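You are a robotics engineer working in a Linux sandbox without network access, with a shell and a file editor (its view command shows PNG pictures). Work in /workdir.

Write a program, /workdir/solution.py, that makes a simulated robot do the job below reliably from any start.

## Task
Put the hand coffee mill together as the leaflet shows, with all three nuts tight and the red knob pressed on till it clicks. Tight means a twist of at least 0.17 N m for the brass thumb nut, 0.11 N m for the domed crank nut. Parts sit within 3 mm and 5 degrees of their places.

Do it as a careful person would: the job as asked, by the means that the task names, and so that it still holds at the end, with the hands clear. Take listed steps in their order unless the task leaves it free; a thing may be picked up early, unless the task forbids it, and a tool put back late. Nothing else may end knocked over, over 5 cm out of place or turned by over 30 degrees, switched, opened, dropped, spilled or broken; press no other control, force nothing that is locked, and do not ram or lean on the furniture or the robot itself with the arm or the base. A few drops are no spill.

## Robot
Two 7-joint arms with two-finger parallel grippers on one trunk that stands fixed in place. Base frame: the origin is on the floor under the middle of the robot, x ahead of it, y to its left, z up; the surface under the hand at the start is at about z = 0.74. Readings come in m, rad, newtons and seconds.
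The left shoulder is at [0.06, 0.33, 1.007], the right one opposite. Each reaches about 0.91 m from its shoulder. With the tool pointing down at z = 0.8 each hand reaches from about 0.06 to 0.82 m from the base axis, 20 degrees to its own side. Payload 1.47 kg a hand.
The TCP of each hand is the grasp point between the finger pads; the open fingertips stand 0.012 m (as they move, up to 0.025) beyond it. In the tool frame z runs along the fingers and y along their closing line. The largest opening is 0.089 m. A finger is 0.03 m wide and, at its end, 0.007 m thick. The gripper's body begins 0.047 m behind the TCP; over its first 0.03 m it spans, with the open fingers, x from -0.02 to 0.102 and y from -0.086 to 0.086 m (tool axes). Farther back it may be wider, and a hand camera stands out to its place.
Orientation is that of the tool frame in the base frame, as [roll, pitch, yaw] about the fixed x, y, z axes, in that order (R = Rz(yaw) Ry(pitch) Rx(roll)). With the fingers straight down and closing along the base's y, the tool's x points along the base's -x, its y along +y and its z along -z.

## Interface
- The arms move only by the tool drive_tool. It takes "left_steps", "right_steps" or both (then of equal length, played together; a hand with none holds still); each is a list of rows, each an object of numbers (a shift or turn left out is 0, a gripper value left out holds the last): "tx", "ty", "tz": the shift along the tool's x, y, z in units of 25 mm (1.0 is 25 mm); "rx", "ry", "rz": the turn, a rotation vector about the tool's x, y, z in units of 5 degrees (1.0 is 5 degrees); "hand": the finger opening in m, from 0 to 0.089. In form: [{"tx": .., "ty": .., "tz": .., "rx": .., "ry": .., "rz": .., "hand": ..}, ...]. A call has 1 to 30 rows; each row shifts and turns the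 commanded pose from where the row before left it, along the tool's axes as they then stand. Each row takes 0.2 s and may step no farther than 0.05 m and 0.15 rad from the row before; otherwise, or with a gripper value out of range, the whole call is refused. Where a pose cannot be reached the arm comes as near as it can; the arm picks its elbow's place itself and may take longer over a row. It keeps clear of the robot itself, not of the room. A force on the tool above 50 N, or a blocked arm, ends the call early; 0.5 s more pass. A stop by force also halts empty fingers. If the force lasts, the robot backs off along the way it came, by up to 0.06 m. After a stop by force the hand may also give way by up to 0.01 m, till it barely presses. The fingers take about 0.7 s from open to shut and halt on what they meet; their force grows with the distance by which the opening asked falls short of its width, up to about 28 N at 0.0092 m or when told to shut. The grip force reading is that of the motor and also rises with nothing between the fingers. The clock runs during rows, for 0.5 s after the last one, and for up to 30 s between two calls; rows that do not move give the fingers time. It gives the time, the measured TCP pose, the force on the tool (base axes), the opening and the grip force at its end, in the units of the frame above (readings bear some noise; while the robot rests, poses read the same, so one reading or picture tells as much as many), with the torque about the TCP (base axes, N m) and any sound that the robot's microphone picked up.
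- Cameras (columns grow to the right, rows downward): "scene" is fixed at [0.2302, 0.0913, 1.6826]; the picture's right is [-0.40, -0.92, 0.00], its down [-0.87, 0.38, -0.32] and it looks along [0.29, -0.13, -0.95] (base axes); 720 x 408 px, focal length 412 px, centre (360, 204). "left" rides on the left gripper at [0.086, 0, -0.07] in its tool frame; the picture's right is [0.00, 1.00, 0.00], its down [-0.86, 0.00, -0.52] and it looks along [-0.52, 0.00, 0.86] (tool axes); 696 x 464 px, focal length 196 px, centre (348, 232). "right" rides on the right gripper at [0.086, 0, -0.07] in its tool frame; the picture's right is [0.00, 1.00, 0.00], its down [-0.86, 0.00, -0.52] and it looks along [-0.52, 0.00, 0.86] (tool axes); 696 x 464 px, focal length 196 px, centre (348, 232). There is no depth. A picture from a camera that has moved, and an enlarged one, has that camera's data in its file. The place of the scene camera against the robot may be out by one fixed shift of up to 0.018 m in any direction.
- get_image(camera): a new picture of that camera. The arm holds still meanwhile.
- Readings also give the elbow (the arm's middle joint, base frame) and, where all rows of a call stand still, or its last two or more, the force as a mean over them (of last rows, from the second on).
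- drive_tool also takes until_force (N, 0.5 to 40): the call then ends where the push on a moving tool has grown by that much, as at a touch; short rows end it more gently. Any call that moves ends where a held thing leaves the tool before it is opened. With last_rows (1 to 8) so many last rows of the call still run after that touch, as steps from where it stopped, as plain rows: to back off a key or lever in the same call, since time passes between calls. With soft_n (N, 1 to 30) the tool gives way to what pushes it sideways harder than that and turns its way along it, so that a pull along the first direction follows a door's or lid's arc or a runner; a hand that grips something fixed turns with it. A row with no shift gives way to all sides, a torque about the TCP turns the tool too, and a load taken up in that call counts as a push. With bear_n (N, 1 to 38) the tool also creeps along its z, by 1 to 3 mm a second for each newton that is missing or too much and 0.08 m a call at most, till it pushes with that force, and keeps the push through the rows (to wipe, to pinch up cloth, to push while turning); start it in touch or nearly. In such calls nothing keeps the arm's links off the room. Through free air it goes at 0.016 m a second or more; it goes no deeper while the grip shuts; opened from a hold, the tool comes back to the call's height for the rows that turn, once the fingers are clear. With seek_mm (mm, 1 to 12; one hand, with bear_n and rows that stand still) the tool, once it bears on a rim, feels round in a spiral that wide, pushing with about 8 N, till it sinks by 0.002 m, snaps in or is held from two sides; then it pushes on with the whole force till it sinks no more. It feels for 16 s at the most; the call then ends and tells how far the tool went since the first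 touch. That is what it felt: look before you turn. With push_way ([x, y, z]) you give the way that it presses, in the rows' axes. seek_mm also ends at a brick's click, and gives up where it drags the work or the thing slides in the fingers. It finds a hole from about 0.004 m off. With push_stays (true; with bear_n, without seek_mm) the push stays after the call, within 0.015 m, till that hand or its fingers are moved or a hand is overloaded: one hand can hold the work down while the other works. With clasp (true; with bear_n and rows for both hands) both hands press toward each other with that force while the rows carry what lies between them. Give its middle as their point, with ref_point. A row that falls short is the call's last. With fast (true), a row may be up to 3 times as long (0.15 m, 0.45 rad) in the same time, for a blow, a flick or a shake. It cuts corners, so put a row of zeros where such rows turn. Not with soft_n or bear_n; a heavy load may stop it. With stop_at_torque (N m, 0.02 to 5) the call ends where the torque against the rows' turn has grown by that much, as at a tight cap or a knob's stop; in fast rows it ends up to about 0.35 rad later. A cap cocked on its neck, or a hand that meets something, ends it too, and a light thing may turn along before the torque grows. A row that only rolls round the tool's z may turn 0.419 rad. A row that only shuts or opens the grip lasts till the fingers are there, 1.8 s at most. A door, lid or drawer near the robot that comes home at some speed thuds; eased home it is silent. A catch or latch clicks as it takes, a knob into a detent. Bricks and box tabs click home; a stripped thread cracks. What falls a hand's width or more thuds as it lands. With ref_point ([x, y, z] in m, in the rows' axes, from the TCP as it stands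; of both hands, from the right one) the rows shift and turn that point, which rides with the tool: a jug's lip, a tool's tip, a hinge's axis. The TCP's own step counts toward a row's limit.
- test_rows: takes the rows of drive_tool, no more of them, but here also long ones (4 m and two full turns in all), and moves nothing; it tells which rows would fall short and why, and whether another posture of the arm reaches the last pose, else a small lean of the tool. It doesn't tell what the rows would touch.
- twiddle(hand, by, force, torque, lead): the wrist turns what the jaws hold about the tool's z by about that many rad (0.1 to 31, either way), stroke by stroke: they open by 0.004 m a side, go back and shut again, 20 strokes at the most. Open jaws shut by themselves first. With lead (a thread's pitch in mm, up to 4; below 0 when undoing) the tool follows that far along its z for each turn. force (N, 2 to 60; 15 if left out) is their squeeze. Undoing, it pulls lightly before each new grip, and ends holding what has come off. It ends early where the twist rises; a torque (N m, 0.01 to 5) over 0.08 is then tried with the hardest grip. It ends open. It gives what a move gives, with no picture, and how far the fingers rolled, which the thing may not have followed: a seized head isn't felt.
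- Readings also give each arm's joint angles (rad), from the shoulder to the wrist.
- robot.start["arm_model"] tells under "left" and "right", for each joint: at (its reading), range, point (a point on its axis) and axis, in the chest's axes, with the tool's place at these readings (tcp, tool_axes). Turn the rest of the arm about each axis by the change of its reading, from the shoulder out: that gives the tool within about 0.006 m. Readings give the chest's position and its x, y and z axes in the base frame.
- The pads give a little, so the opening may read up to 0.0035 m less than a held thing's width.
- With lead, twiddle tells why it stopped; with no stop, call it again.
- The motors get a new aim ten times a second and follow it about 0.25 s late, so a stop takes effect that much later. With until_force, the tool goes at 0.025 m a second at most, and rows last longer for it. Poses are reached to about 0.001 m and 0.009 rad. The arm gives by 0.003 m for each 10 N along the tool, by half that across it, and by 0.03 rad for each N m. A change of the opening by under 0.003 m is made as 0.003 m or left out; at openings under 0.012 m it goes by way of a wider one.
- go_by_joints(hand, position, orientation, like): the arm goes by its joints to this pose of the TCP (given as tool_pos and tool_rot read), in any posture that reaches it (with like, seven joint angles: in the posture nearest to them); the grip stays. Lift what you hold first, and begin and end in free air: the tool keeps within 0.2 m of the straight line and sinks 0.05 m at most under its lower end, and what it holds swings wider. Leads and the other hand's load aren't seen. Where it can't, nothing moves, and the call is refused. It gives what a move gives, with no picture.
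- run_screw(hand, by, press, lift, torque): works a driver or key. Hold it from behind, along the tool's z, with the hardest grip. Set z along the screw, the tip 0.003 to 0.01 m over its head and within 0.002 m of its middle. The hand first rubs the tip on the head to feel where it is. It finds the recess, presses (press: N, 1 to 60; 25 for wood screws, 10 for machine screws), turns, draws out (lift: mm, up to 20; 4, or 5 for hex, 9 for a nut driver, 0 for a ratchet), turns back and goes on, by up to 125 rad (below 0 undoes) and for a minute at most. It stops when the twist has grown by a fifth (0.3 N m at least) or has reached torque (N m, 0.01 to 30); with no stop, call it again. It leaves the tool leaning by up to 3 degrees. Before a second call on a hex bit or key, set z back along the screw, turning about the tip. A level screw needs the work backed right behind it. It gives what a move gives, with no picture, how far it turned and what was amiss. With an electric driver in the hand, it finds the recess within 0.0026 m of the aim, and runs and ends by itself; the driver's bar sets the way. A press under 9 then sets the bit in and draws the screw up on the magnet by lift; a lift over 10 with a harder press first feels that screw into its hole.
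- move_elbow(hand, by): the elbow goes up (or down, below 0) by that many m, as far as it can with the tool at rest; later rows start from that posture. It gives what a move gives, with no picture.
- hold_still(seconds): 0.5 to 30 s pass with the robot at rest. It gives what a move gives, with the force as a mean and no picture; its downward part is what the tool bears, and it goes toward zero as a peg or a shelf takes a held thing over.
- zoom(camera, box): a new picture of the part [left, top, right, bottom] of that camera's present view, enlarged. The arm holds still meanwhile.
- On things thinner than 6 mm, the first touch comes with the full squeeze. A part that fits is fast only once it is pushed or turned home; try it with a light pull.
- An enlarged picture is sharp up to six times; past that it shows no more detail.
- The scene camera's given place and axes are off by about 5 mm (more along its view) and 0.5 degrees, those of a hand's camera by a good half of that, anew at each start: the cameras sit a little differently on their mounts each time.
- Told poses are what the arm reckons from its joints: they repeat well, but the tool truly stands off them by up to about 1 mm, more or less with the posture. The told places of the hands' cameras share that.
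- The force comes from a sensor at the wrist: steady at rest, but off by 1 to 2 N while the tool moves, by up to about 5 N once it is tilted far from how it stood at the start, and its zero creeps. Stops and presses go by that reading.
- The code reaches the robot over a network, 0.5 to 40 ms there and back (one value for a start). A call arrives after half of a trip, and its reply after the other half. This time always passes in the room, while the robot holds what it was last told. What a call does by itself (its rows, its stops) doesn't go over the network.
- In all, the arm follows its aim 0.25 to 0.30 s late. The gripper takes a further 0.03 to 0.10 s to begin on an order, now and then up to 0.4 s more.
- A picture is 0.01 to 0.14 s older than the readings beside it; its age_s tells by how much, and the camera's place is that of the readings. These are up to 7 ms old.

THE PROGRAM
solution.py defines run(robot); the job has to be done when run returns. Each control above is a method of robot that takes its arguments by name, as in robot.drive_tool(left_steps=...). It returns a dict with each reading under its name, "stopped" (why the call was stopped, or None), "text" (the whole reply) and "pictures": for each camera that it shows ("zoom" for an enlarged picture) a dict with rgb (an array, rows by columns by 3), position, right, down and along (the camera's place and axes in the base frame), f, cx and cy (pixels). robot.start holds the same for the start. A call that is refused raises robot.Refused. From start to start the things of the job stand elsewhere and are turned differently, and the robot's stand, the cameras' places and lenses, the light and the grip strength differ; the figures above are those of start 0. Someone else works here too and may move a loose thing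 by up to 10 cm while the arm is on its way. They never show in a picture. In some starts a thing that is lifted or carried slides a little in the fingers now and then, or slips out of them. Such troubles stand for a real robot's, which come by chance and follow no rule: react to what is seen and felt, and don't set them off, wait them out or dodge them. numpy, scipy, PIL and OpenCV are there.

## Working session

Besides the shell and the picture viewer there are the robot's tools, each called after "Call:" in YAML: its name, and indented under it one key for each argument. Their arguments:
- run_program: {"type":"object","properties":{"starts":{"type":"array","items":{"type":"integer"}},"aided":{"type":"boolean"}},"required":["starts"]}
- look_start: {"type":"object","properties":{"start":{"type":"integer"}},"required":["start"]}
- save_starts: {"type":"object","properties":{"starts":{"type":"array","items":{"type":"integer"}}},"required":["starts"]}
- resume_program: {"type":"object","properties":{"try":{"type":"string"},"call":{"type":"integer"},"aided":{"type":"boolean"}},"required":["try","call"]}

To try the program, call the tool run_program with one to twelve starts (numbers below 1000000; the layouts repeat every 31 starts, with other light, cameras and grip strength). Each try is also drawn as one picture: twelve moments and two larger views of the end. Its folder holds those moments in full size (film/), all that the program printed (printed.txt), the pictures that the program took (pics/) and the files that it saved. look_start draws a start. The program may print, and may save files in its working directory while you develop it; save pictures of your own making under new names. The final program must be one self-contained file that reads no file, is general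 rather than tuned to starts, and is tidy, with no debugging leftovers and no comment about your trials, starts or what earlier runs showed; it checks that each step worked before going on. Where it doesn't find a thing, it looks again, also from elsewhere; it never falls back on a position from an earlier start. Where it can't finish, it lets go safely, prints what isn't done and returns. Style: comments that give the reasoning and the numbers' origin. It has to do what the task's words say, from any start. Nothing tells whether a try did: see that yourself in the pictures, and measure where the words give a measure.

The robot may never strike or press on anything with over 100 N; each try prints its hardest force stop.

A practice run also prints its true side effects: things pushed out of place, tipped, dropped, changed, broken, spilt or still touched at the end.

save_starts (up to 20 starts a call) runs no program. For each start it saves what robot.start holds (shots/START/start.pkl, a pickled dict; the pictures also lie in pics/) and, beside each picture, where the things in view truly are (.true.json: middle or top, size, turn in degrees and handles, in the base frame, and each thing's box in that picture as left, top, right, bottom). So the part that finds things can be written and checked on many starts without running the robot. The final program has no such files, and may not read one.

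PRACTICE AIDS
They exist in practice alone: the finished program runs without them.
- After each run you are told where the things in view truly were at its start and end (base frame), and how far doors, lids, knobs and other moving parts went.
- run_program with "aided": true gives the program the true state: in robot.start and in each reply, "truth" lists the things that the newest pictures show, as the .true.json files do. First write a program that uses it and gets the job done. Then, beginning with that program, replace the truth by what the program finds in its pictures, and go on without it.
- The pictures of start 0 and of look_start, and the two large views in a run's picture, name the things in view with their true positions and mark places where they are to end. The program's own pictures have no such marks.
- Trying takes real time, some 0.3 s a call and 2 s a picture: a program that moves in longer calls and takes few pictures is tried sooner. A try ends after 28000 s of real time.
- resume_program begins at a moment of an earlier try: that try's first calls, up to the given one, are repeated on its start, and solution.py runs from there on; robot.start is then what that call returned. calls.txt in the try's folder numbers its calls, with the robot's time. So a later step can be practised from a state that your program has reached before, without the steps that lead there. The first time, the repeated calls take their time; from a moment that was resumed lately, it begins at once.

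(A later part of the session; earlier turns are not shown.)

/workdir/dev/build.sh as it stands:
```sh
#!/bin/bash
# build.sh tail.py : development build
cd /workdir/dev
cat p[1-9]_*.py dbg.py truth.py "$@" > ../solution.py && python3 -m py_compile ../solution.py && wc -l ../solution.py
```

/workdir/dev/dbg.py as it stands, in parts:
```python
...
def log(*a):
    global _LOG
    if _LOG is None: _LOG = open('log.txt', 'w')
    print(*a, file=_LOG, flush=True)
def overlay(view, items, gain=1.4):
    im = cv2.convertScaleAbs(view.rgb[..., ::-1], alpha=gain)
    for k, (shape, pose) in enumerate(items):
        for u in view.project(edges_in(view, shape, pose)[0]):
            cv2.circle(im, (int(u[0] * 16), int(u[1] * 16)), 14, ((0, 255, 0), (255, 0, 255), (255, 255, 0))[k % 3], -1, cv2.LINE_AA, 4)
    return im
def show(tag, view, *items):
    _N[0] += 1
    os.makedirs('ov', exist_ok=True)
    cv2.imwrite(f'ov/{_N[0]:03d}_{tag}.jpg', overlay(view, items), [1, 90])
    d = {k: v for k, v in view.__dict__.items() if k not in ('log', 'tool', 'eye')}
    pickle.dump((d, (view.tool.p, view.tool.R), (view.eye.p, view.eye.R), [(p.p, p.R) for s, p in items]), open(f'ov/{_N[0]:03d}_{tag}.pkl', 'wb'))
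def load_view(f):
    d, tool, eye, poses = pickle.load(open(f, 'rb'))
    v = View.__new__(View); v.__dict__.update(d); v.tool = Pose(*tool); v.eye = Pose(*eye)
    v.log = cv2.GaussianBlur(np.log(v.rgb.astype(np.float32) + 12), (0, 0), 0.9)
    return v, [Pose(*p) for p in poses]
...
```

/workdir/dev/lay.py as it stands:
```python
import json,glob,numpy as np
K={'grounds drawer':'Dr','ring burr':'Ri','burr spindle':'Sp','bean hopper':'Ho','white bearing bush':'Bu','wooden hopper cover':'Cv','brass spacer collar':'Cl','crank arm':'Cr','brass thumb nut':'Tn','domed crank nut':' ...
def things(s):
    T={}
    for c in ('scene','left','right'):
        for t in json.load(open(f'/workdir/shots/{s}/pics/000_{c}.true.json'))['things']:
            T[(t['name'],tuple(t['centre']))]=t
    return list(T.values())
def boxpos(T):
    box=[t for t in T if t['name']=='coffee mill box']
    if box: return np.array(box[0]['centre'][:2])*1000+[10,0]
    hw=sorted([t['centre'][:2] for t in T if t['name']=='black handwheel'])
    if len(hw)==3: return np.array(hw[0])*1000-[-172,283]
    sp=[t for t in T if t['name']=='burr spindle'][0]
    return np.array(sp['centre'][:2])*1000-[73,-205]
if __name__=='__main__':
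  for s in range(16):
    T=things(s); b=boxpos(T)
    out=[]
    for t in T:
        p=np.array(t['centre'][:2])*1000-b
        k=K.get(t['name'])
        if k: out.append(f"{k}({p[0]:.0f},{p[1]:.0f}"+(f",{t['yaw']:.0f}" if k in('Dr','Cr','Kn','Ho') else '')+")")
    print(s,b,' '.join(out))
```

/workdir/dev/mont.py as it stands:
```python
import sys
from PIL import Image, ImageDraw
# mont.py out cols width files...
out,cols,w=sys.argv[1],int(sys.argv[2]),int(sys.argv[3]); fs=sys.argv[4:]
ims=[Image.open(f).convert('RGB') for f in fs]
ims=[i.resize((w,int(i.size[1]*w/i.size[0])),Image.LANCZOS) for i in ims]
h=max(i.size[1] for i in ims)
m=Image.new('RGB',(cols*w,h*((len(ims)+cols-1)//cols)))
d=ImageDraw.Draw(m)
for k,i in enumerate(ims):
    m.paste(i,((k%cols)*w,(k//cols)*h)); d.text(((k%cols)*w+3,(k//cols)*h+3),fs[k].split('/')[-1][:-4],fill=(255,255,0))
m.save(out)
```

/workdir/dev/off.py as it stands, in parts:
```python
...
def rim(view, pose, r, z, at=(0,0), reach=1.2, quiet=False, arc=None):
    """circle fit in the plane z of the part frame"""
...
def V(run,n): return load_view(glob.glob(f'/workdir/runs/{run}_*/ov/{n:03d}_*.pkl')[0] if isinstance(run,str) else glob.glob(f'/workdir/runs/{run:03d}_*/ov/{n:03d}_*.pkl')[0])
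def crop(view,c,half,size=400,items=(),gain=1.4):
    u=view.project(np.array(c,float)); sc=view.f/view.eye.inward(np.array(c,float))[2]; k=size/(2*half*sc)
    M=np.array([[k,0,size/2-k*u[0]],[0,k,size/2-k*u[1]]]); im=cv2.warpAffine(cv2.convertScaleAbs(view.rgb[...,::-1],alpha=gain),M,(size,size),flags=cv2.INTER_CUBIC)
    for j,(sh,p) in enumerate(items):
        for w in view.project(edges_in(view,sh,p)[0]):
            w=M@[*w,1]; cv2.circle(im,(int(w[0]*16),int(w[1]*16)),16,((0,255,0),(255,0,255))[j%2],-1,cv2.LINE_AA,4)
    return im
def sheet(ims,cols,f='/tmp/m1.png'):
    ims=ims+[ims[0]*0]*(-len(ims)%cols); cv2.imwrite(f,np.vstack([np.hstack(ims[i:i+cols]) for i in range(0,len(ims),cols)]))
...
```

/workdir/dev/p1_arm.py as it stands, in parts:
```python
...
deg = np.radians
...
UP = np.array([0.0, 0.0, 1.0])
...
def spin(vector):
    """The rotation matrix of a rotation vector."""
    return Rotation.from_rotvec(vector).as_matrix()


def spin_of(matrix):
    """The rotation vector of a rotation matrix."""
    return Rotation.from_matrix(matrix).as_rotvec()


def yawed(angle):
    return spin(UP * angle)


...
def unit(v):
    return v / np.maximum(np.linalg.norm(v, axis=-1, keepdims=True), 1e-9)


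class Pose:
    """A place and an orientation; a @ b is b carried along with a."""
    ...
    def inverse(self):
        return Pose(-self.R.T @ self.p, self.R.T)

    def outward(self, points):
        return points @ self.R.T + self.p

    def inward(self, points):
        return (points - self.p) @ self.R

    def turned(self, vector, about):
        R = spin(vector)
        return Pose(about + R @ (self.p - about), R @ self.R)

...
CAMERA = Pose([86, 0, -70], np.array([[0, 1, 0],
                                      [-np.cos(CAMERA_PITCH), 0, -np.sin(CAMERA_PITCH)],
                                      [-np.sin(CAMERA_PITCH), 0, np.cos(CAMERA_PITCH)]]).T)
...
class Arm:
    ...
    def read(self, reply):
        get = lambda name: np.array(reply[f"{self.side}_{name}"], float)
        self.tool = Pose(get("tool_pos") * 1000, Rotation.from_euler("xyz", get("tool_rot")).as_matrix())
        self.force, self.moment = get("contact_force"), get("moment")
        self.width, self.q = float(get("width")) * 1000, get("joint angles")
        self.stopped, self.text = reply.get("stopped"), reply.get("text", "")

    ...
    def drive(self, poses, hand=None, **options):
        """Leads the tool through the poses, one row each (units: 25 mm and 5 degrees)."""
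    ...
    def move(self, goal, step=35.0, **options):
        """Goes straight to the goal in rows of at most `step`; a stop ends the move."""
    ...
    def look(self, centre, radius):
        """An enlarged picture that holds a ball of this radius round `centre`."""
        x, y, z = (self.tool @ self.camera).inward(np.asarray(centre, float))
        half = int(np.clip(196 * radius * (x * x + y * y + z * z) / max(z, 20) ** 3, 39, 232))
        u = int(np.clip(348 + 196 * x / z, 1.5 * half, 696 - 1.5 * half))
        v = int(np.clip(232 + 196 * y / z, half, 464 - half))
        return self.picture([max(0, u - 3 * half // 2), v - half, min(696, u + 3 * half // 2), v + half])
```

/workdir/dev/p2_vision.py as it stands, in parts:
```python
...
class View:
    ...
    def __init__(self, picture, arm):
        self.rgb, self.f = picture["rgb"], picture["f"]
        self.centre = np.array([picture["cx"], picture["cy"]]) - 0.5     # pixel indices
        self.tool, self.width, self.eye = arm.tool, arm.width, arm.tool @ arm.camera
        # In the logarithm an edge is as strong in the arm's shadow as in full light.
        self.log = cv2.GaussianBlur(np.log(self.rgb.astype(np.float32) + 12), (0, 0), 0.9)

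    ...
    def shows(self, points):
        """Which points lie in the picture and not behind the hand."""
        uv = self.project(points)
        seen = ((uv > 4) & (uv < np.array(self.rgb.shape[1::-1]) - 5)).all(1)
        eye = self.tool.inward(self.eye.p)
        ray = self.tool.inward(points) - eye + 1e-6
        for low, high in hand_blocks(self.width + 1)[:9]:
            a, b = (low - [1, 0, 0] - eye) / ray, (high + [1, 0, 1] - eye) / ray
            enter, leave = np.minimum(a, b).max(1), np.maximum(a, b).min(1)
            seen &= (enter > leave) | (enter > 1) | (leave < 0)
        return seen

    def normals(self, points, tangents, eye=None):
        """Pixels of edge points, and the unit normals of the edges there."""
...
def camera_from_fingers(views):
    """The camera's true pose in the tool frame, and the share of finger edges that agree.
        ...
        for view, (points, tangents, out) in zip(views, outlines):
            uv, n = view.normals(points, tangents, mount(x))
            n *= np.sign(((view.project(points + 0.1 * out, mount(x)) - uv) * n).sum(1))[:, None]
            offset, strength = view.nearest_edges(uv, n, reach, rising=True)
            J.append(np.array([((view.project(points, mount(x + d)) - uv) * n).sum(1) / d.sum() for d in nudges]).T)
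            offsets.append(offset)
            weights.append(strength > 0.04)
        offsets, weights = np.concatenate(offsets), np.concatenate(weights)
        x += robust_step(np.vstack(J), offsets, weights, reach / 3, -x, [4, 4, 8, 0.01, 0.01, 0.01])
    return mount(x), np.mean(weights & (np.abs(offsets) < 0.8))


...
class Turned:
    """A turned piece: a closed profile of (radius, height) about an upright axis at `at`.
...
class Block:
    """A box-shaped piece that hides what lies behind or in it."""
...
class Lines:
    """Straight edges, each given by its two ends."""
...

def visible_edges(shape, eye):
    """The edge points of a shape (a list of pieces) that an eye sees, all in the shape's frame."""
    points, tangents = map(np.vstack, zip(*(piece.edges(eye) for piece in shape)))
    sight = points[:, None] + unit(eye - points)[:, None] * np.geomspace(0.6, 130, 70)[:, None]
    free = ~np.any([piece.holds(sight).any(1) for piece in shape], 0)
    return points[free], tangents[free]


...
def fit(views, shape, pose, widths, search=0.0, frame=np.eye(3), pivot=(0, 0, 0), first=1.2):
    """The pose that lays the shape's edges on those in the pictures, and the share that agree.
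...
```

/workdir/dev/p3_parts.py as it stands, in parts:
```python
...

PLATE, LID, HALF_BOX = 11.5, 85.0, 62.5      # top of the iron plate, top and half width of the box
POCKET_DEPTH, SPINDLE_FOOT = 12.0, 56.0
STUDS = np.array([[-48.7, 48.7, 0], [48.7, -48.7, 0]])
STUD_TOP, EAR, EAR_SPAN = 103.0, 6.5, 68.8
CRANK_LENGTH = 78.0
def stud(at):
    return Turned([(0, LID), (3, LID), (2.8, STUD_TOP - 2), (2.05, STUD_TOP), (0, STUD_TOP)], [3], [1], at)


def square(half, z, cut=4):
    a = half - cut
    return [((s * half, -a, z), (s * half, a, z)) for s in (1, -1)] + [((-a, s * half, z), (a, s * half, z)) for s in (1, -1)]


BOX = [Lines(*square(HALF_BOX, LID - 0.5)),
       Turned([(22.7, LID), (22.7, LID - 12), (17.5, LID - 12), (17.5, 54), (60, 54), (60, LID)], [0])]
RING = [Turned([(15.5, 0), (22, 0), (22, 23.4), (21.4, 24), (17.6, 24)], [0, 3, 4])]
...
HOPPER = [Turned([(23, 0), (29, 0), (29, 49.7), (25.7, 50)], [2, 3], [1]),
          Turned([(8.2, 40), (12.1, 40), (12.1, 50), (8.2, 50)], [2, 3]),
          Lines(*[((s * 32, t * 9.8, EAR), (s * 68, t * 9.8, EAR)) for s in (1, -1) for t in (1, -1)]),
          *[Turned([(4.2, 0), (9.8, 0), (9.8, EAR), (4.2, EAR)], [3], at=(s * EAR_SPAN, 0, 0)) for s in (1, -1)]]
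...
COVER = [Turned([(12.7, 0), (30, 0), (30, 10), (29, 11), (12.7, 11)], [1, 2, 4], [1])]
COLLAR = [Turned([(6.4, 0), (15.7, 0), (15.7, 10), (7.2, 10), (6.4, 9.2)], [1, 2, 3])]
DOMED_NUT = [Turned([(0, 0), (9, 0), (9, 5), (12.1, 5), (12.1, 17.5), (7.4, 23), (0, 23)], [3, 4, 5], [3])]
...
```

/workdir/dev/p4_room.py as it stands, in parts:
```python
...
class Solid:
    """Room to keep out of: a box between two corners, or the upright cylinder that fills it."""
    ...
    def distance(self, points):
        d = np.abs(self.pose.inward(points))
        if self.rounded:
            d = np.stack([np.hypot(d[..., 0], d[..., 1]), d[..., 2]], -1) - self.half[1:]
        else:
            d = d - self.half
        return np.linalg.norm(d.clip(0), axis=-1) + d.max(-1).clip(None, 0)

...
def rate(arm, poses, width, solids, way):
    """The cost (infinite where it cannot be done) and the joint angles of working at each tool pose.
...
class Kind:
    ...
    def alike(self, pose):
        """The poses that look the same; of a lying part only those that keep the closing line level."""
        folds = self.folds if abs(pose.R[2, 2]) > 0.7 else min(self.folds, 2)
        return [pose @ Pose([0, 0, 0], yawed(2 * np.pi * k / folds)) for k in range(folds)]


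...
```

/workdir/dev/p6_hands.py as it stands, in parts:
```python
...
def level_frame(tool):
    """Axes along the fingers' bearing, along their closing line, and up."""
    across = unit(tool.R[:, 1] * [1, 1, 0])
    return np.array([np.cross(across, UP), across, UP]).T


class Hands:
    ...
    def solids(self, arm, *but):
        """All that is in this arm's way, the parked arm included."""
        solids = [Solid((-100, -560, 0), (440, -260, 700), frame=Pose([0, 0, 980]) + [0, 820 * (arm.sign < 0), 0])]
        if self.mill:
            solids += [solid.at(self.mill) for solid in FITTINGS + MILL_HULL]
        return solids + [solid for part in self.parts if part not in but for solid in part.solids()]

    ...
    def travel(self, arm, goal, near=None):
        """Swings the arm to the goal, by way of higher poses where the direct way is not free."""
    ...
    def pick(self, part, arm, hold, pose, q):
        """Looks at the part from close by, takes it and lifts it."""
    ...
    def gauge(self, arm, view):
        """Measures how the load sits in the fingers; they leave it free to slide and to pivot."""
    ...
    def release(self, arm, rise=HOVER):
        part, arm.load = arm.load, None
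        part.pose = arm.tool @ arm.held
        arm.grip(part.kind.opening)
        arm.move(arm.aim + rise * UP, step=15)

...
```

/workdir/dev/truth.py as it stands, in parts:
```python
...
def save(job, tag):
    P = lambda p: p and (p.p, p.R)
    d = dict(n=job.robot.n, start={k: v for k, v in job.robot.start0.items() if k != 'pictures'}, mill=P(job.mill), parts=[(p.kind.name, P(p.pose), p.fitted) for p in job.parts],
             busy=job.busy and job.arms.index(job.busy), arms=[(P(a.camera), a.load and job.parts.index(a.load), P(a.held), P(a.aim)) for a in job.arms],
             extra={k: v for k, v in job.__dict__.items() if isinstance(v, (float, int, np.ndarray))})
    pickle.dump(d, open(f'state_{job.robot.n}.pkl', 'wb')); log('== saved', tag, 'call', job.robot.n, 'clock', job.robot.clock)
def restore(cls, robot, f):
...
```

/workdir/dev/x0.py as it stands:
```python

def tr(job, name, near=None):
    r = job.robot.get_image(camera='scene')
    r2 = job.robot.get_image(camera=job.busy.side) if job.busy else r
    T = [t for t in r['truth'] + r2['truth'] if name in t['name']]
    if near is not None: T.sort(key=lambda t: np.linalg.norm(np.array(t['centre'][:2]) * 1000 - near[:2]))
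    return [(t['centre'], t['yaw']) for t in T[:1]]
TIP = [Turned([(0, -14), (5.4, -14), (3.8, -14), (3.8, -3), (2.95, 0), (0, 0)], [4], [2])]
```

```bash
cd /workdir; cat > /tmp/a3.py <<'EOF'
src=open('/workdir/dev/off.py').read()
exec(src)
from scipy.optimize import least_squares
import inspect
code=open('/workdir/dev/p2_vision.py').read()
truth={}
for s,(r,z) in ((0,(21.5,23.5)),(1,(21.5,23.5)),(2,(12,18.2))):
    for side in ('left','right'):
        O=[]
        for f in sorted(glob.glob(f'runs/023_start{s}/ov/*_{side}.pkl')):
            v,(p,)=load_view(f); c,rr,e=rim(v,p,r,z,quiet=True,reach=.8); P=p.outward(c); w=v.eye.inward(P)
            O.append((v,w[:2]/w[2],rr/w[2],P))
        def res(x):
            out=[]
            for v,uv,rho,P in O:
                eye=v.eye@Pose([0,0,x[3]],spin(x[4:]/1000)); w=eye.inward(np.r_[x[:2],740+z])
                out+=[*((w[:2]/w[2]-uv)*w[2]),(x[2]/w[2]-rho)*w[2]]
            return np.r_[out,x[4:]*.01]
        x=least_squares(res,[*O[0][3][:2],r,0,0,0,0]).x
        truth[s,side]=v.tool.inverse()@v.eye@Pose([0,0,x[3]],spin(x[4:]/1000))
        t=CAMERA.inverse()@truth[s,side]; print(s,side,'true rel nominal: z %.2f'%t.p[2],'rot',spin_of(t.R)*1000,'r %.2f'%x[2])
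pickle.dump({k:(v.p,v.R) for k,v in truth.items()},open('/tmp/camtruth.pkl','wb'))
for prior in ('0.01, 0.01, 0.01','0.0005, 0.001, 0.001','0.0001, 0.0003, 0.0005'):
    exec(code.replace('[4, 4, 8, 0.01, 0.01, 0.01]','[4, 4, 8, %s]'%prior))
    print(prior)
    for s in range(3):
        fs=sorted(glob.glob(f'runs/023_start{s}/ov/*_fing.pkl'))
        for k,side in enumerate(('left','right')):
            cam,sup=camera_from_fingers([load_view(f)[0] for f in fs[2*k:2*k+2]])
            t=cam.inverse()@truth[s,side]; print('  ',s,side,'z err %.2f'%t.p[2],spin_of(t.R)*1000,'sup %.2f'%sup, (CAMERA.inverse()@cam).p)
EOF
python3 /tmp/a3.py;  python3 dev/mont.py /tmp/m1.png 2 700 runs/023_start1/ov/00{3,4}_fing.jpg
```

```text
0 left true rel nominal: z 1.26 rot [-4.53 -2.11 -1.89] r 21.98
0 right true rel nominal: z -5.18 rot [-0.92  6.88  1.65] r 21.88
1 left true rel nominal: z -3.43 rot [-5.61 -3.78 -1.82] r 22.04
1 right true rel nominal: z 5.80 rot [ 0.61 -9.65  0.72] r 21.88
2 left true rel nominal: z -2.53 rot [ 2.94  2.64 -2.12] r 12.26
2 right true rel nominal: z -2.63 rot [-0.74  1.88 -0.11] r 12.25
0.01, 0.01, 0.01
   0 left z err -2.51 [-9.15 -0.    0.63] sup 0.89 [-0.29  2.23  3.77]
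   0 right z err -2.06 [-2.63  0.16  1.68] sup 0.84 [ 1.23 -0.45 -3.12]
   1 left z err -3.08 [-10.63   1.49  -2.99] sup 0.78 [-1.35 -1.36 -0.35]
   1 right z err -1.26 [-23.39  -5.69   3.4 ] sup 0.57 [ 0.39 -0.8   7.06]
   2 left z err -4.48 [-8.67 -2.75  0.78] sup 0.76 [0.94 0.41 1.95]
   2 right z err -4.06 [-6.86  3.48 -2.43] sup 0.80 [-1.96  0.5   1.43]
0.0005, 0.001, 0.001
   0 left z err -2.45 [-5.05 -1.21 -0.17] sup 0.85 [-0.4   1.87  3.71]
   0 right z err -2.01 [-1.03  5.23  0.61] sup 0.81 [ 1.9  -0.63 -3.17]
   1 left z err -2.99 [-5.93 -2.63 -1.53] sup 0.73 [-1.9  -1.81 -0.44]
   1 right z err -2.27 [ 0.54 -8.74  1.6 ] sup 0.41 [ 0.12 -3.21  8.07]
   2 left z err -4.27 [ 2.41  1.93 -1.86] sup 0.53 [ 1.56 -0.6   1.74]
   2 right z err -3.95 [-1.24  1.88 -1.  ] sup 0.72 [-2.19 -0.02  1.32]
0.0001, 0.0003, 0.0005
   0 left z err -2.45 [-4.54 -1.98 -1.13] sup 0.82 [-0.45  1.82  3.71]
   0 right z err -2.00 [-0.92  6.69  1.15] sup 0.81 [ 2.07 -0.64 -3.18]
   1 left z err -2.99 [-5.62 -3.63 -1.59] sup 0.70 [-2.02 -1.84 -0.45]
   1 right z err -2.23 [ 0.61 -9.55  0.98] sup 0.41 [ 0.06 -3.23  8.03]
   2 left z err -4.27 [ 2.92  2.56 -2.11] sup 0.53 [ 1.64 -0.64  1.73]
   2 right z err -3.94 [-0.76  1.87 -0.43] sup 0.68 [-2.22 -0.07  1.31]
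```

View /tmp/m1.png

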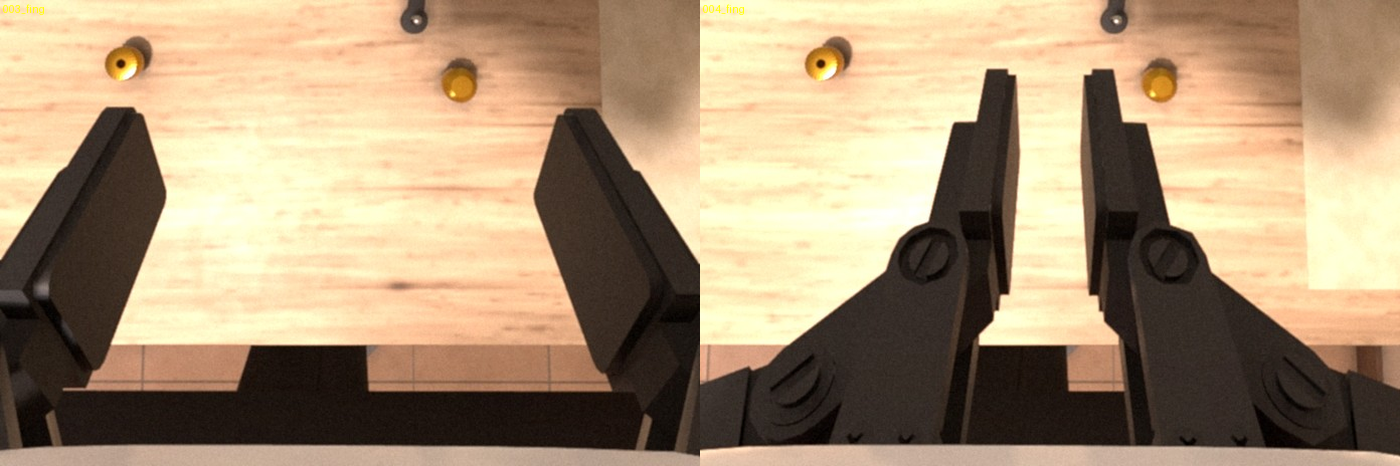

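```bash
cd /workdir; cp /tmp/camtruth.pkl dev/camtruth.pkl; cat >> dev/off.py <<'EOF'
def V2(run,n):
    """start-0 view of the old runs with the parallax-corrected camera"""
    v,P=V(run,n); T=pickle.load(open('/workdir/dev/camtruth.pkl','rb'))
    side='left' if v.tool.inward(v.eye.p)[0]<85 else 'right'
    old=v.eye; v.eye=v.tool@Pose(*T[0,side])
    return v,[Pose(p.p+(lambda q:(lambda d:v.eye.p+d*(q[2]-v.eye.p[2])/d[2]-q)(v.eye.R@old.inward(q)))(p.p+20*UP),p.R) for p in P]
EOF
cat > /tmp/a4.py <<'EOF'
exec(open('/workdir/dev/off.py').read())
def held(run,nl,nh,tool_z_pick,kind,rims,reach=.8):
    v0,(p0,)=V2(run,nl)
    for r,z in rims:
        c,r0,e0=rim(v0,p0,r,z,quiet=True,reach=reach); out=[]
        for n in nh:
            v,(p,)=V2(run,n)
            zz=v.tool.p[2]-(tool_z_pick-p0.p[2])
            d=unit(p.p+UP*kind.height-v.eye.p); p=Pose(p.p+d*(zz-p.p[2])/d[2])
            c1,r1,e1=rim(v,p,r,z,reach=reach,quiet=True); out+=[r1,*(c1[:2]@level_frame(v.tool)[:2,:2])]
        print(kind.name,r,z,'look r',round(r0,2),c[:2]@level_frame(v0.tool)[:2,:2],'held r,xy',np.array(out))
    ims.append(crop(v0,p0.p+UP*kind.height,min(kind.radius,35)+4,450)); ims.append(crop(v,p.p+UP*kind.height,min(kind.radius,35)+4,450))
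ims=[]
held(22,1,(2,3),780.8,bush,[(12,22),(6.3,23),(6.3,0)])
held(22,6,(7,8),768.9,cover,[(30,10),(12.5,10),(12.5,0)])
ims=[]
held(11,5,(6,7),783,ring,[(22,23.5),(18,24),(15.5,0)])
held(11,15,(16,17),794.1,hopper,[(30,49.5),(26.4,50),(12.5,50),(8.45,50)])
held(20,1,(2,3),774.5,thumb_nut,[(12.25,18.2),(3.4,19)])
held(11,10,(11,12),840.6,spindle,[(14.2,18),(3,128),(6.1,103)])
sheet(ims,4)
for n in (8,13,18):
    v,(p,)=V2(11,n); print('box'); rim(v,p,22.7,84.5)
EOF
python3 /tmp/a4.py; python3 - <<'EOF'
import json
for t in json.load(open('/workdir/shots/0/pics/000_scene.true.json'))['things']: print(t['name'],t['size'],{k:v for k,v in t.items() if k not in('name','size','centre','box','yaw')})
EOF
```

```text
bush 12 22 look r 12.01 [-0.13 -0.05] held r,xy [12.02 -0.01 -0.01 12.    0.07  0.03]
bush 6.3 23 look r 6.31 [-0.2  -0.07] held r,xy [ 6.38 -0.05 -0.02  6.37  0.05  0.02]
bush 6.3 0 look r 6.32 [-0.05 -0.03] held r,xy [ 6.64 -0.14 -0.01  6.37  0.26  0.1 ]
cover 30 10 look r 29.87 [-0.26  0.54] held r,xy [29.85  0.05 -0.01 29.83  0.16  0.03]
cover 12.5 10 look r 12.54 [-0.16  0.56] held r,xy [12.59  0.19 -0.03 12.6   0.35  0.09]
cover 12.5 0 look r 12.58 [0.11 0.57] held r,xy [12.69  0.64  0.02 12.78  0.72  0.03]
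ring burr 22 23.5 look r 22.03 [-0.02  0.18] held r,xy [21.91 -0.01 -0.05 21.9   0.1  -0.05]
ring burr 18 24 look r 17.97 [-0.25  0.17] held r,xy [17.96  0.16 -0.32 17.62  0.17 -0.08]
ring burr 15.5 0 look r 15.53 [ 0.01 -0.04] held r,xy [15.6   0.35  0.08 15.6   0.3   0.03]
hopper 30 49.5 look r 29.86 [0.23 0.15] held r,xy [29.83 -0.5  -0.03 29.77 -0.29 -0.05]
hopper 26.4 50 look r 26.31 [0.06 0.04] held r,xy [26.68 -0.21  0.07 26.33 -0.12 -0.03]
hopper 12.5 50 look r 12.57 [-0.53 -0.05] held r,xy [12.39 -0.73  0.05 12.4  -0.26 -0.05]
hopper 8.45 50 look r 8.42 [-0.03  0.05] held r,xy [ 8.4  -0.71  0.03  8.42 -0.33 -0.05]
thumb nut 12.25 18.2 look r 12.22 [0.01 0.06] held r,xy [12.17 -0.14  0.05 12.11 -0.06 -0.04]
thumb nut 3.4 19 look r 3.43 [-0.1  -0.09] held r,xy [ 3.32 -0.19  0.01  3.3  -0.06 -0.04]
spindle 14.2 18 look r 13.86 [ 0.24 -0.35] held r,xy [14.25  0.05  0.69 14.3   0.17  0.08]
spindle 3 128 look r 3.34 [-0.81 -0.01] held r,xy [ 3.06  0.19 -0.11  3.    0.    0.  ]
spindle 6.1 103 look r 6.08 [-0.15 -0.12] held r,xy [ 6.14 -0.12 -0.03  6.03  0.65 -0.52]
box
  z84.5 r 22.53 centre [0.42 0.05] eye [-11.72   8.16 166.99] inl 0.68
box
  z84.5 r 22.64 centre [0.01 0.09] eye [ -0.09  -2.96 157.16] inl 0.13
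box
  z84.5 r 22.95 centre [0.25 0.9 ] eye [ -4.27 -24.9  278.77] inl 0.74
grounds drawer [0.065, 0.111, 0.039] {'tilt': 0, 'foot_top_z': [0.74, 0.779]}
ring burr [0.044, 0.044, 0.024] {'tilt': 0, 'foot_top_z': [0.74, 0.764]}
burr spindle [0.028, 0.028, 0.128] {'tilt': 0, 'foot_top_z': [0.752, 0.88]}
bean hopper [0.118, 0.118, 0.05] {'tilt': 0, 'foot_top_z': [0.74, 0.79]}
white bearing bush [0.024, 0.024, 0.023] {'tilt': 0, 'foot_top_z': [0.74, 0.763]}
wooden hopper cover [0.06, 0.06, 0.011] {'tilt': 0, 'foot_top_z': [0.74, 0.751]}
brass spacer collar [0.032, 0.032, 0.01] {'tilt': 0, 'foot_top_z': [0.74, 0.75]}
crank arm [0.102, 0.025, 0.027] {'tilt': 0, 'foot_top_z': [0.74, 0.767]}
brass thumb nut [0.025, 0.025, 0.019] {'tilt': 0, 'foot_top_z': [0.74, 0.759]}
brass thumb nut [0.025, 0.025, 0.019] {'tilt': 0, 'foot_top_z': [0.74, 0.759]}
domed crank nut [0.025, 0.025, 0.023] {'tilt': 0, 'foot_top_z': [0.74, 0.763]}
red crank knob [0.028, 0.028, 0.038] {'tilt': 90, 'foot_top_z': [0.74, 0.768]}
black handwheel [0.044, 0.044, 0.012] {'tilt': 0, 'foot_top_z': [0.74, 0.752]}
black handwheel [0.044, 0.044, 0.012] {'tilt': 0, 'foot_top_z': [0.74, 0.752]}
black handwheel [0.044, 0.044, 0.012] {'tilt': 0, 'foot_top_z': [0.74, 0.752]}
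coffee mill box [0.15, 0.166, 0.103] {'tilt': 0, 'foot_top_z': [0.74, 0.843]}
```

View /tmp/m1.png

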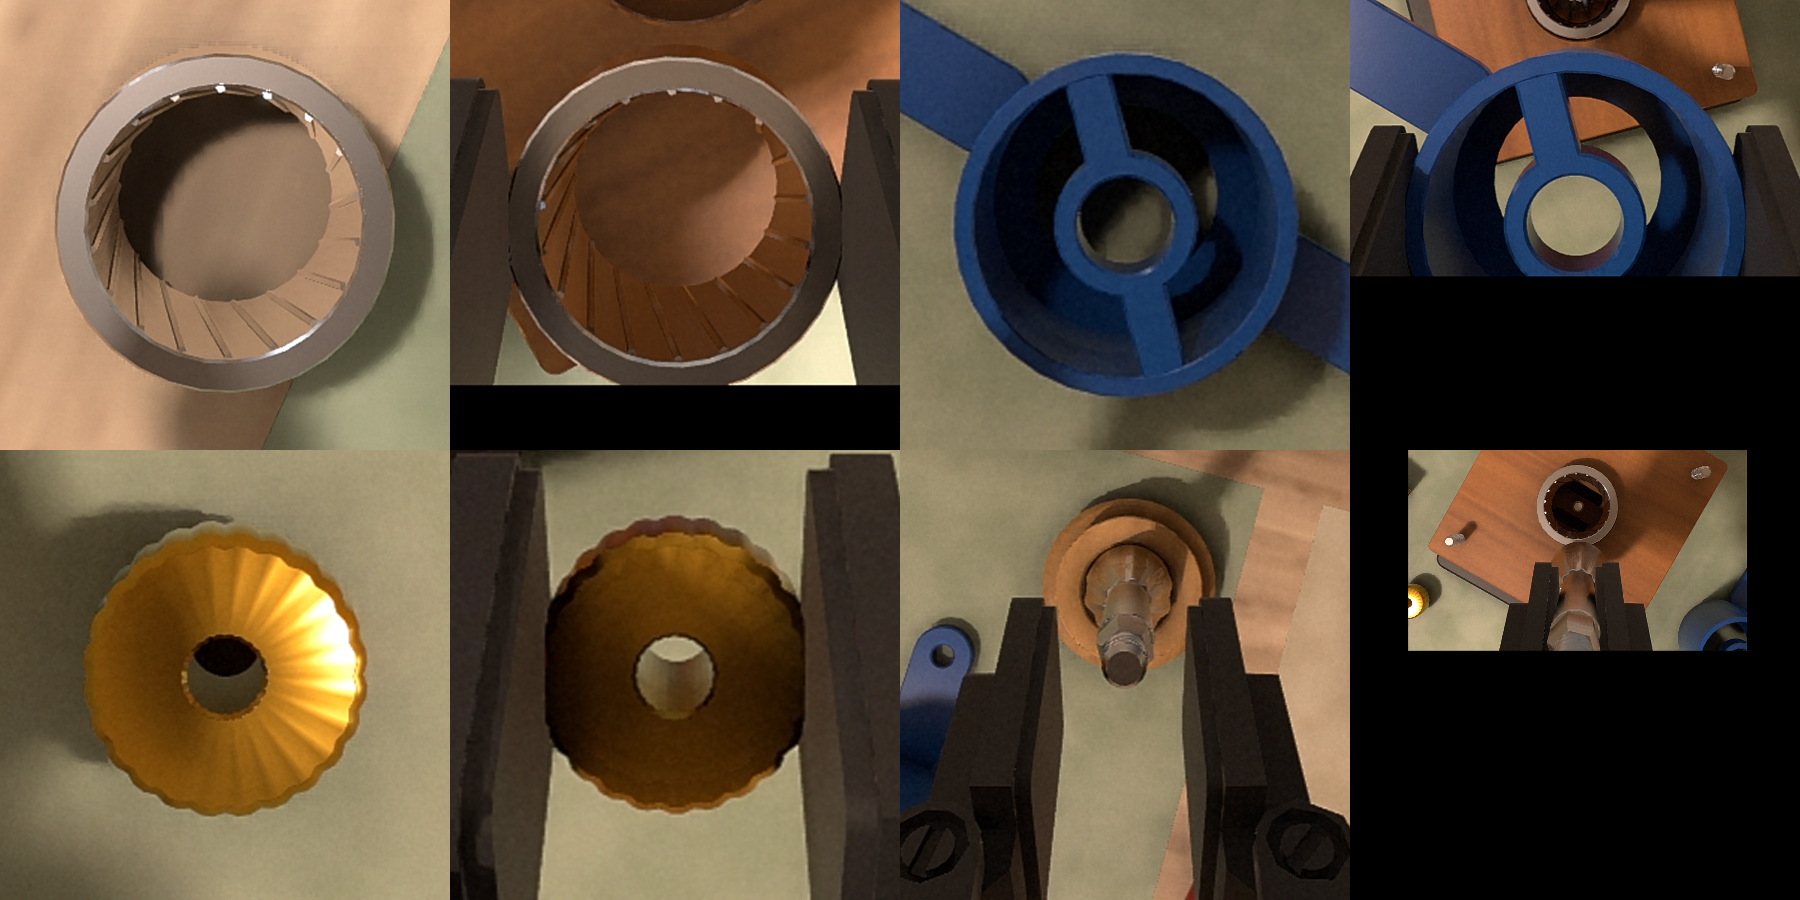

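```bash
cd /workdir; cat > /tmp/a4.py <<'EOF'
exec(open('/workdir/dev/off.py').read())
ims=[]
for n in (8,9,13,18):
    v,P=V2(11,n); p=Pose([669,-35,740]); 
    p,s=fit([v],BOX[1:],p,[3,3,0,0,0,0],search=4) if n<13 else fit([v],RING,p+73*UP,[3,3,0,0,0,0],search=4); p.p[2]=740
    print('box',p.p,s, v.eye.p-p.p)
    for st in STUDS: 
        if v.shows(p.outward(st[None]+103*UP))[0]:
            q,s=fit([v],[stud(st)],p,[3,3,0,0,0,0],search=3); rim(v,p,2.3,103,(st+q.p-p.p)[:2],reach=.7)
    for ax in (0,1):
        for sg in (1,-1):
            L=square(HALF_BOX,LID-.5)[2*ax+(sg<0)]
            q,s=fit([v],[Lines(L)],p,[3*(ax==0),3*(ax==1),0,0,0,0],first=2.5); print('   side',ax,sg,(q.p-p.p)[ax]*sg+HALF_BOX,s)
    ims.append(overlay(v,[(BOX+[stud(s) for s in STUDS],p)]))
sheet(ims,2)
v,(p,)=V2(11,15); p,s=fit([v],HOPPER[:2],p,[2,2,0,0,0,0])
for sg in (1,-1): rim(v,p,4.2,6.5,(sg*70,0),reach=2); rim(v,p,10,6.5,(sg*70,0),reach=1.5)
for sg in (1,-1):
  for t in (1,-1):
    q,s=fit([v],[Lines(((sg*32,t*9.8,EAR),(sg*68,t*9.8,EAR)))],p,[0,3,0,0,0,0],frame=p.R); print(sg,t,p.inward(q.p)[1]+t*9.8,s)
EOF
python3 /tmp/a4.py
```

```text
box [667.67 -36.06 740.  ] 0.56666666 [-12.04   8.69 251.49]
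  z103 r 2.31 centre [-47.67  47.53] eye [ 35.63 -38.85 148.49] inl 0.34
   side 0 1 62.5 0.0
   side 0 -1 63.41509976633802 0.5021258
   side 1 1 63.46285365502859 0.7894737
   side 1 -1 62.476050556378155 1.0
box [667.74 -35.76 740.  ] 0.44824055 [ 26.41 -15.39 254.91]
   side 0 1 62.42619201387788 0.875
   side 0 -1 62.5 0.0
   side 1 1 62.5 0.0
   side 1 -1 62.723725423368265 1.0
box [668.95 -33.86 740.  ] 0.6068977 [ -0.04  -2.84 313.66]
  z103 r 2.04 centre [-49.28  48.81] eye [ 49.24 -51.64 210.66] inl 1.00
  z103 r 2.24 centre [ 49.48 -49.81] eye [-49.53  46.98 210.66] inl 0.44
   side 0 1 62.5 0.0
   side 0 -1 63.1526347437798 0.56440675
   side 1 1 62.86395286876102 1.0
   side 1 -1 63.58048793873877 1.0
box [669.28 -34.34 740.  ] 0.6047722 [ -3.81 -24.09 363.27]
  z103 r 2.01 centre [-48.94  48.6 ] eye [ 45.14 -72.69 260.27] inl 0.97
  z103 r 2.40 centre [ 49.49 -49.99] eye [-53.29  25.9  260.27] inl 0.46
   side 0 1 62.93021939360892 0.8076923
   side 0 -1 62.743722020873406 0.6100937
   side 1 1 62.635920893757515 1.0
   side 1 -1 63.51322964180634 0.6760922
  z6.5 r 4.20 centre [70.  0.] eye [-85.72  27.66 216.57] inl 0.00
  z6.5 r 7.61 centre [69.53 -0.62] eye [-85.25  28.28 216.57] inl 0.02
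  z6.5 r 3.96 centre [-68.07   0.56] eye [ 52.35  27.1  216.57] inl 0.52
  z6.5 r 10.54 centre [-67.49   0.54] eye [ 51.77  27.12 216.57] inl 0.47
1 1 9.545505868068952 0.7704254
1 -1 -9.503786915723154 0.2838148
-1 1 10.853637003355422 1.0
-1 -1 -10.170022636515693 1.0
```

View /tmp/m1.png

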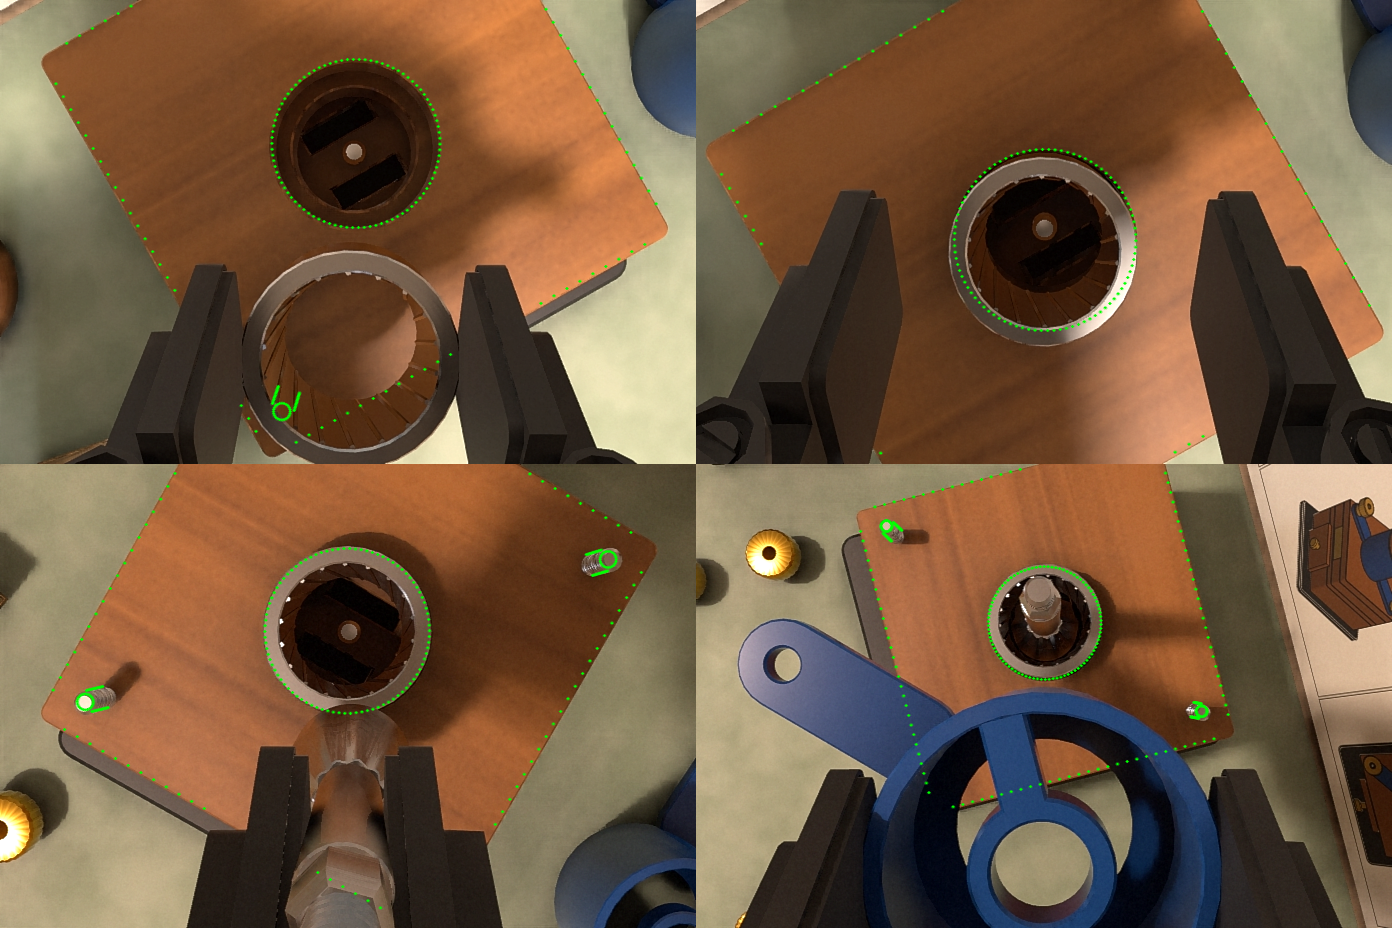

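```bash
cd /workdir/dev; python3 - <<'EOF'
import re
s=open('p3_parts.py').read()
s=s.replace("11.5, 85.0, 62.5","11.5, 85.0, 63.0").replace("[[-48.7, 48.7, 0], [48.7, -48.7, 0]]","[[-49.4, 49.4, 0], [49.4, -49.4, 0]]").replace("103.0, 6.5, 68.8","103.0, 6.5, 69.8")
a=s.index("BOX = ["); b=s.index("COLLAR =")
s=s[:a]+'''BOX = [Lines(*square(HALF_BOX, LID - 0.5)), Block((-63, -63, 0), (63, 63, 54)),
       Turned([(22.55, LID - 0.5), (22.55, LID - 12), (17.5, LID - 12), (17.5, 54), (60, 54), (60, LID - 0.5)], [0]),
       *map(stud, STUDS)]
RING = [Turned([(15.55, 0), (21.95, 0), (21.95, 23.4), (21.4, 24), (17.9, 24)], [0, 2, 4])]
SPINDLE = [Turned([(0, 0), (14.2, 0), (14.2, 18), (7, 42), (6.05, 42), (6.05, 103), (5.4, 103), (5.4, 114), (3.8, 114),
                   (3.8, 125), (3, 128), (0, 128)], [2, 3, 5, 10], [2, 4, 8])]
HOPPER = [Turned([(23, 0), (29.85, 0), (29.85, 49.5), (26.35, 50)], [2, 3], [1]),
          Turned([(8.42, 40), (12.45, 40), (12.45, 49.7), (8.42, 49.7)], [2, 3]),
          Lines(*[((s * 32, t * 10.1, EAR), (s * 68, t * 10.1, EAR)) for s in (1, -1) for t in (1, -1)]),
          *[Turned([(4, 0), (10.1, 0), (10.1, EAR), (4, EAR)], [3], at=(s * EAR_SPAN, 0, 0)) for s in (1, -1)]]
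THUMB_NUT = [Turned([(3.2, 0), (8, 0), (8, 8), (12.2, 8), (12.2, 18.2), (11.6, 19), (3.35, 19)], [3, 4, 6], [3])]
BUSH = [Turned([(6.35, 0), (8, 0), (8, 8.5), (12, 8.5), (12, 22), (11, 23), (6.35, 23)], [3, 4, 6], [3])]
COVER = [Turned([(12.6, 1.5), (13.5, 0), (29.85, 0), (29.85, 10), (29, 11), (13.5, 11), (12.6, 10)], [0, 3, 6], [2])]
'''+s[b:]
open('p3_parts.py','w').write(s)
s=open('p2_vision.py').read()
s=s.replace('''def visible_edges(shape, eye):''','''class Moved:
    """A piece of another shape, at that shape's pose."""

    def __init__(self, piece, pose):
        self.piece, self.pose = piece, pose

    def holds(self, points):
        return self.piece.holds(self.pose.inward(points))

    def edges(self, eye):
        points, tangents = self.piece.edges(self.pose.inward(eye))
        return self.pose.outward(points), tangents @ self.pose.R.T


def visible_edges(shape, eye):''')
s=s.replace('''        # In the logarithm''','''        self.screens = []          # solids that hide what lies behind them
        # In the logarithm''')
s=s.replace('''        return seen

    def normals''','''        for solid in self.screens:
            sight = self.eye.p + unit(points - self.eye.p)[:, None] * np.arange(60, 170, 3)[:, None]
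            seen &= solid.distance(sight).min(1) > 1
        return seen

    def normals''')
open('p2_vision.py','w').write(s)
s=open('dbg.py').read()
s=s.replace("if k not in ('log', 'tool', 'eye')}","if k not in ('log', 'tool', 'eye', 'screens')}; d['screens_'] = [(x.half, x.pose.p, x.pose.R, x.rounded) for x in view.screens]")
s=s.replace("v.eye = Pose(*eye)\n","v.eye = Pose(*eye); v.screens = [Solid(-h, h, r, Pose(p, R)) for h, p, R, r in d.get('screens_', [])]\n")
open('dbg.py','w').write(s)
EOF
cat > x1.py <<'EOF'

class X(Hands):
    def get(self, kind): return [p for p in self.parts if p.kind is kind and not p.fitted][0]
    def at(self, z, x=0, y=0, yaw=0): return self.mill @ Pose([x, y, z], yawed(yaw))
    def stack(self):
        return BOX + [Moved(piece, self.mill.inverse() @ part.pose) for part in self.parts if part.fitted for piece in part.kind.shape]
    def shift_mill(self, pose):
        for part in self.parts:
            if part.fitted: part.pose = pose @ self.mill.inverse() @ part.pose
        self.mill = pose
    def locate(self, view, search=5):
        pose, sup = fit([view], self.stack(), self.mill, [3, 3, 0, 0, 0, 0.02], search=search)
        log('mill', pose.p, pose.p - self.mill.p, np.degrees(pose.yaw), sup); show('mill', view, (self.stack(), pose))
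        self.shift_mill(pose)
    def hover(self, part, seat, rise):
        goals = part.kind.alike(self.mill @ seat)
        plan = self.plan(part, goals, rise * UP)
        arm = plan[0]
        self.pick(part, *plan)
        self.gauge(arm, arm.look((arm.tool @ arm.held).p, part.kind.radius + 5))
        cost, q = rate(arm, [g @ arm.held.inverse() for g in goals], part.kind.opening, self.solids(arm, part), rise * UP)
        seat = self.mill.inverse() @ goals[cost.argmin()]
        tool = self.mill @ seat @ arm.held.inverse()
        F = level_frame(tool); out = F[:, 0] * np.sign(F[:, 0] @ tool.R[:, 0])
        back = part.kind.width / 2 + 25
        self.travel(arm, tool + (rise + 8) * UP - back * out, q[cost.argmin()])
        view = arm.look((arm.tool @ arm.held).p + back / 2 * out, 55)
        self.gauge(arm, view)
        view.screens = [s.at(arm.tool @ arm.held) for s in part.kind.hull]
        self.locate(view)
        return arm, seat, view
    def put(self, part, seat, rise, depth, miss=0):
        arm, seat, view = self.hover(part, seat, rise)
        self.lower(arm, part, seat, rise, depth, miss)
    def lower(self, arm, part, seat, rise, depth, miss=0):
        goal = self.mill @ seat
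        tool = goal @ arm.held.inverse() + [miss, 0, 0]
        arm.move(tool + rise * UP); arm.move(tool + (depth + 3) * UP, step=4, until_force=5)
        save(self, 'above ' + part.kind.name)
        arm.move(tool + -4 * UP, step=2, until_force=3)
        log('seat', part.kind.name, self.mill.inward((arm.tool @ arm.held).p), (arm.tool @ arm.held).p - goal.p)
        if (arm.tool @ arm.held).p[2] - goal.p[2] > 2:
            arm.drive([arm.aim] * 3, bear_n=8, seek_mm=4, push_way=list(map(float, -UP @ arm.tool.R)))
            log('seat', part.kind.name, self.mill.inward((arm.tool @ arm.held).p), (arm.tool @ arm.held).p - goal.p)
        self.release(arm, rise + 10); part.fitted = True; part.pose = goal
        view = arm.look(part.pose.p, 45)
        p2, sup = fit([view], part.kind.shape, part.pose, [2, 2, 2, 0, 0, 0.02])
        log('after', self.mill.inward(p2.p), sup); show('after', view, (part.kind.shape, p2))
        save(self, part.kind.name)
def fixcam(job):
    T = pickle.load(open('/workdir/dev/camtruth.pkl', 'rb'))
    for arm in job.arms:
        t = Pose(*T[0, arm.side]); tip = np.array([0, 0, 15.]); d = unit(tip - arm.camera.p)
        c = arm.camera.turned(spin_of(t.R @ arm.camera.R.T), tip)
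        arm.camera = c + d * ((t.p - c.p) @ t.R[:, 2]) / (d @ t.R[:, 2])
EOF
cat > x3.py <<'EOF'

def run(robot):
    job = restore(X, robot, '/workdir/runs/022_start0/state_279.pkl'); fixcam(job)
    job.mill = Pose([668, -38, 740], yawed(deg(-2)))
    n = 0
    for p in job.parts:
        if p.fitted and p.kind is thumb_nut: p.pose = job.at(90.5, *STUDS[n][:2]); n += 1
        elif p.fitted: p.pose = job.at({ring: 73, spindle: 56, hopper: 85}[p.kind], yaw=deg(-45))
    job.put(job.get(bush), Pose([0, 0, 126.3]), 66, 58)
    log(tr(job, 'bush'), tr(job, 'spindle'))
    job.put(job.get(cover), Pose([0, 0, 135]), 57, 49, miss=1.5)
    log(tr(job, 'cover'))
    job.put(job.get(collar), Pose([0, 0, 149.3]), 43, 35)
    log(tr(job, 'collar'), tr(job, 'mill box'))
    arm = job.busy
    for dx, dz in ((0, 100), (-40, 100)):
        arm.move(arm.aim + (job.at(184).p + [dx, 0, dz] - (arm.aim @ arm.camera).p))
        show('hex', arm.look(job.at(170).p, 18))
EOF
./build.sh x0.py x1.py x3.py
```

```text
1062 ../solution.py
```

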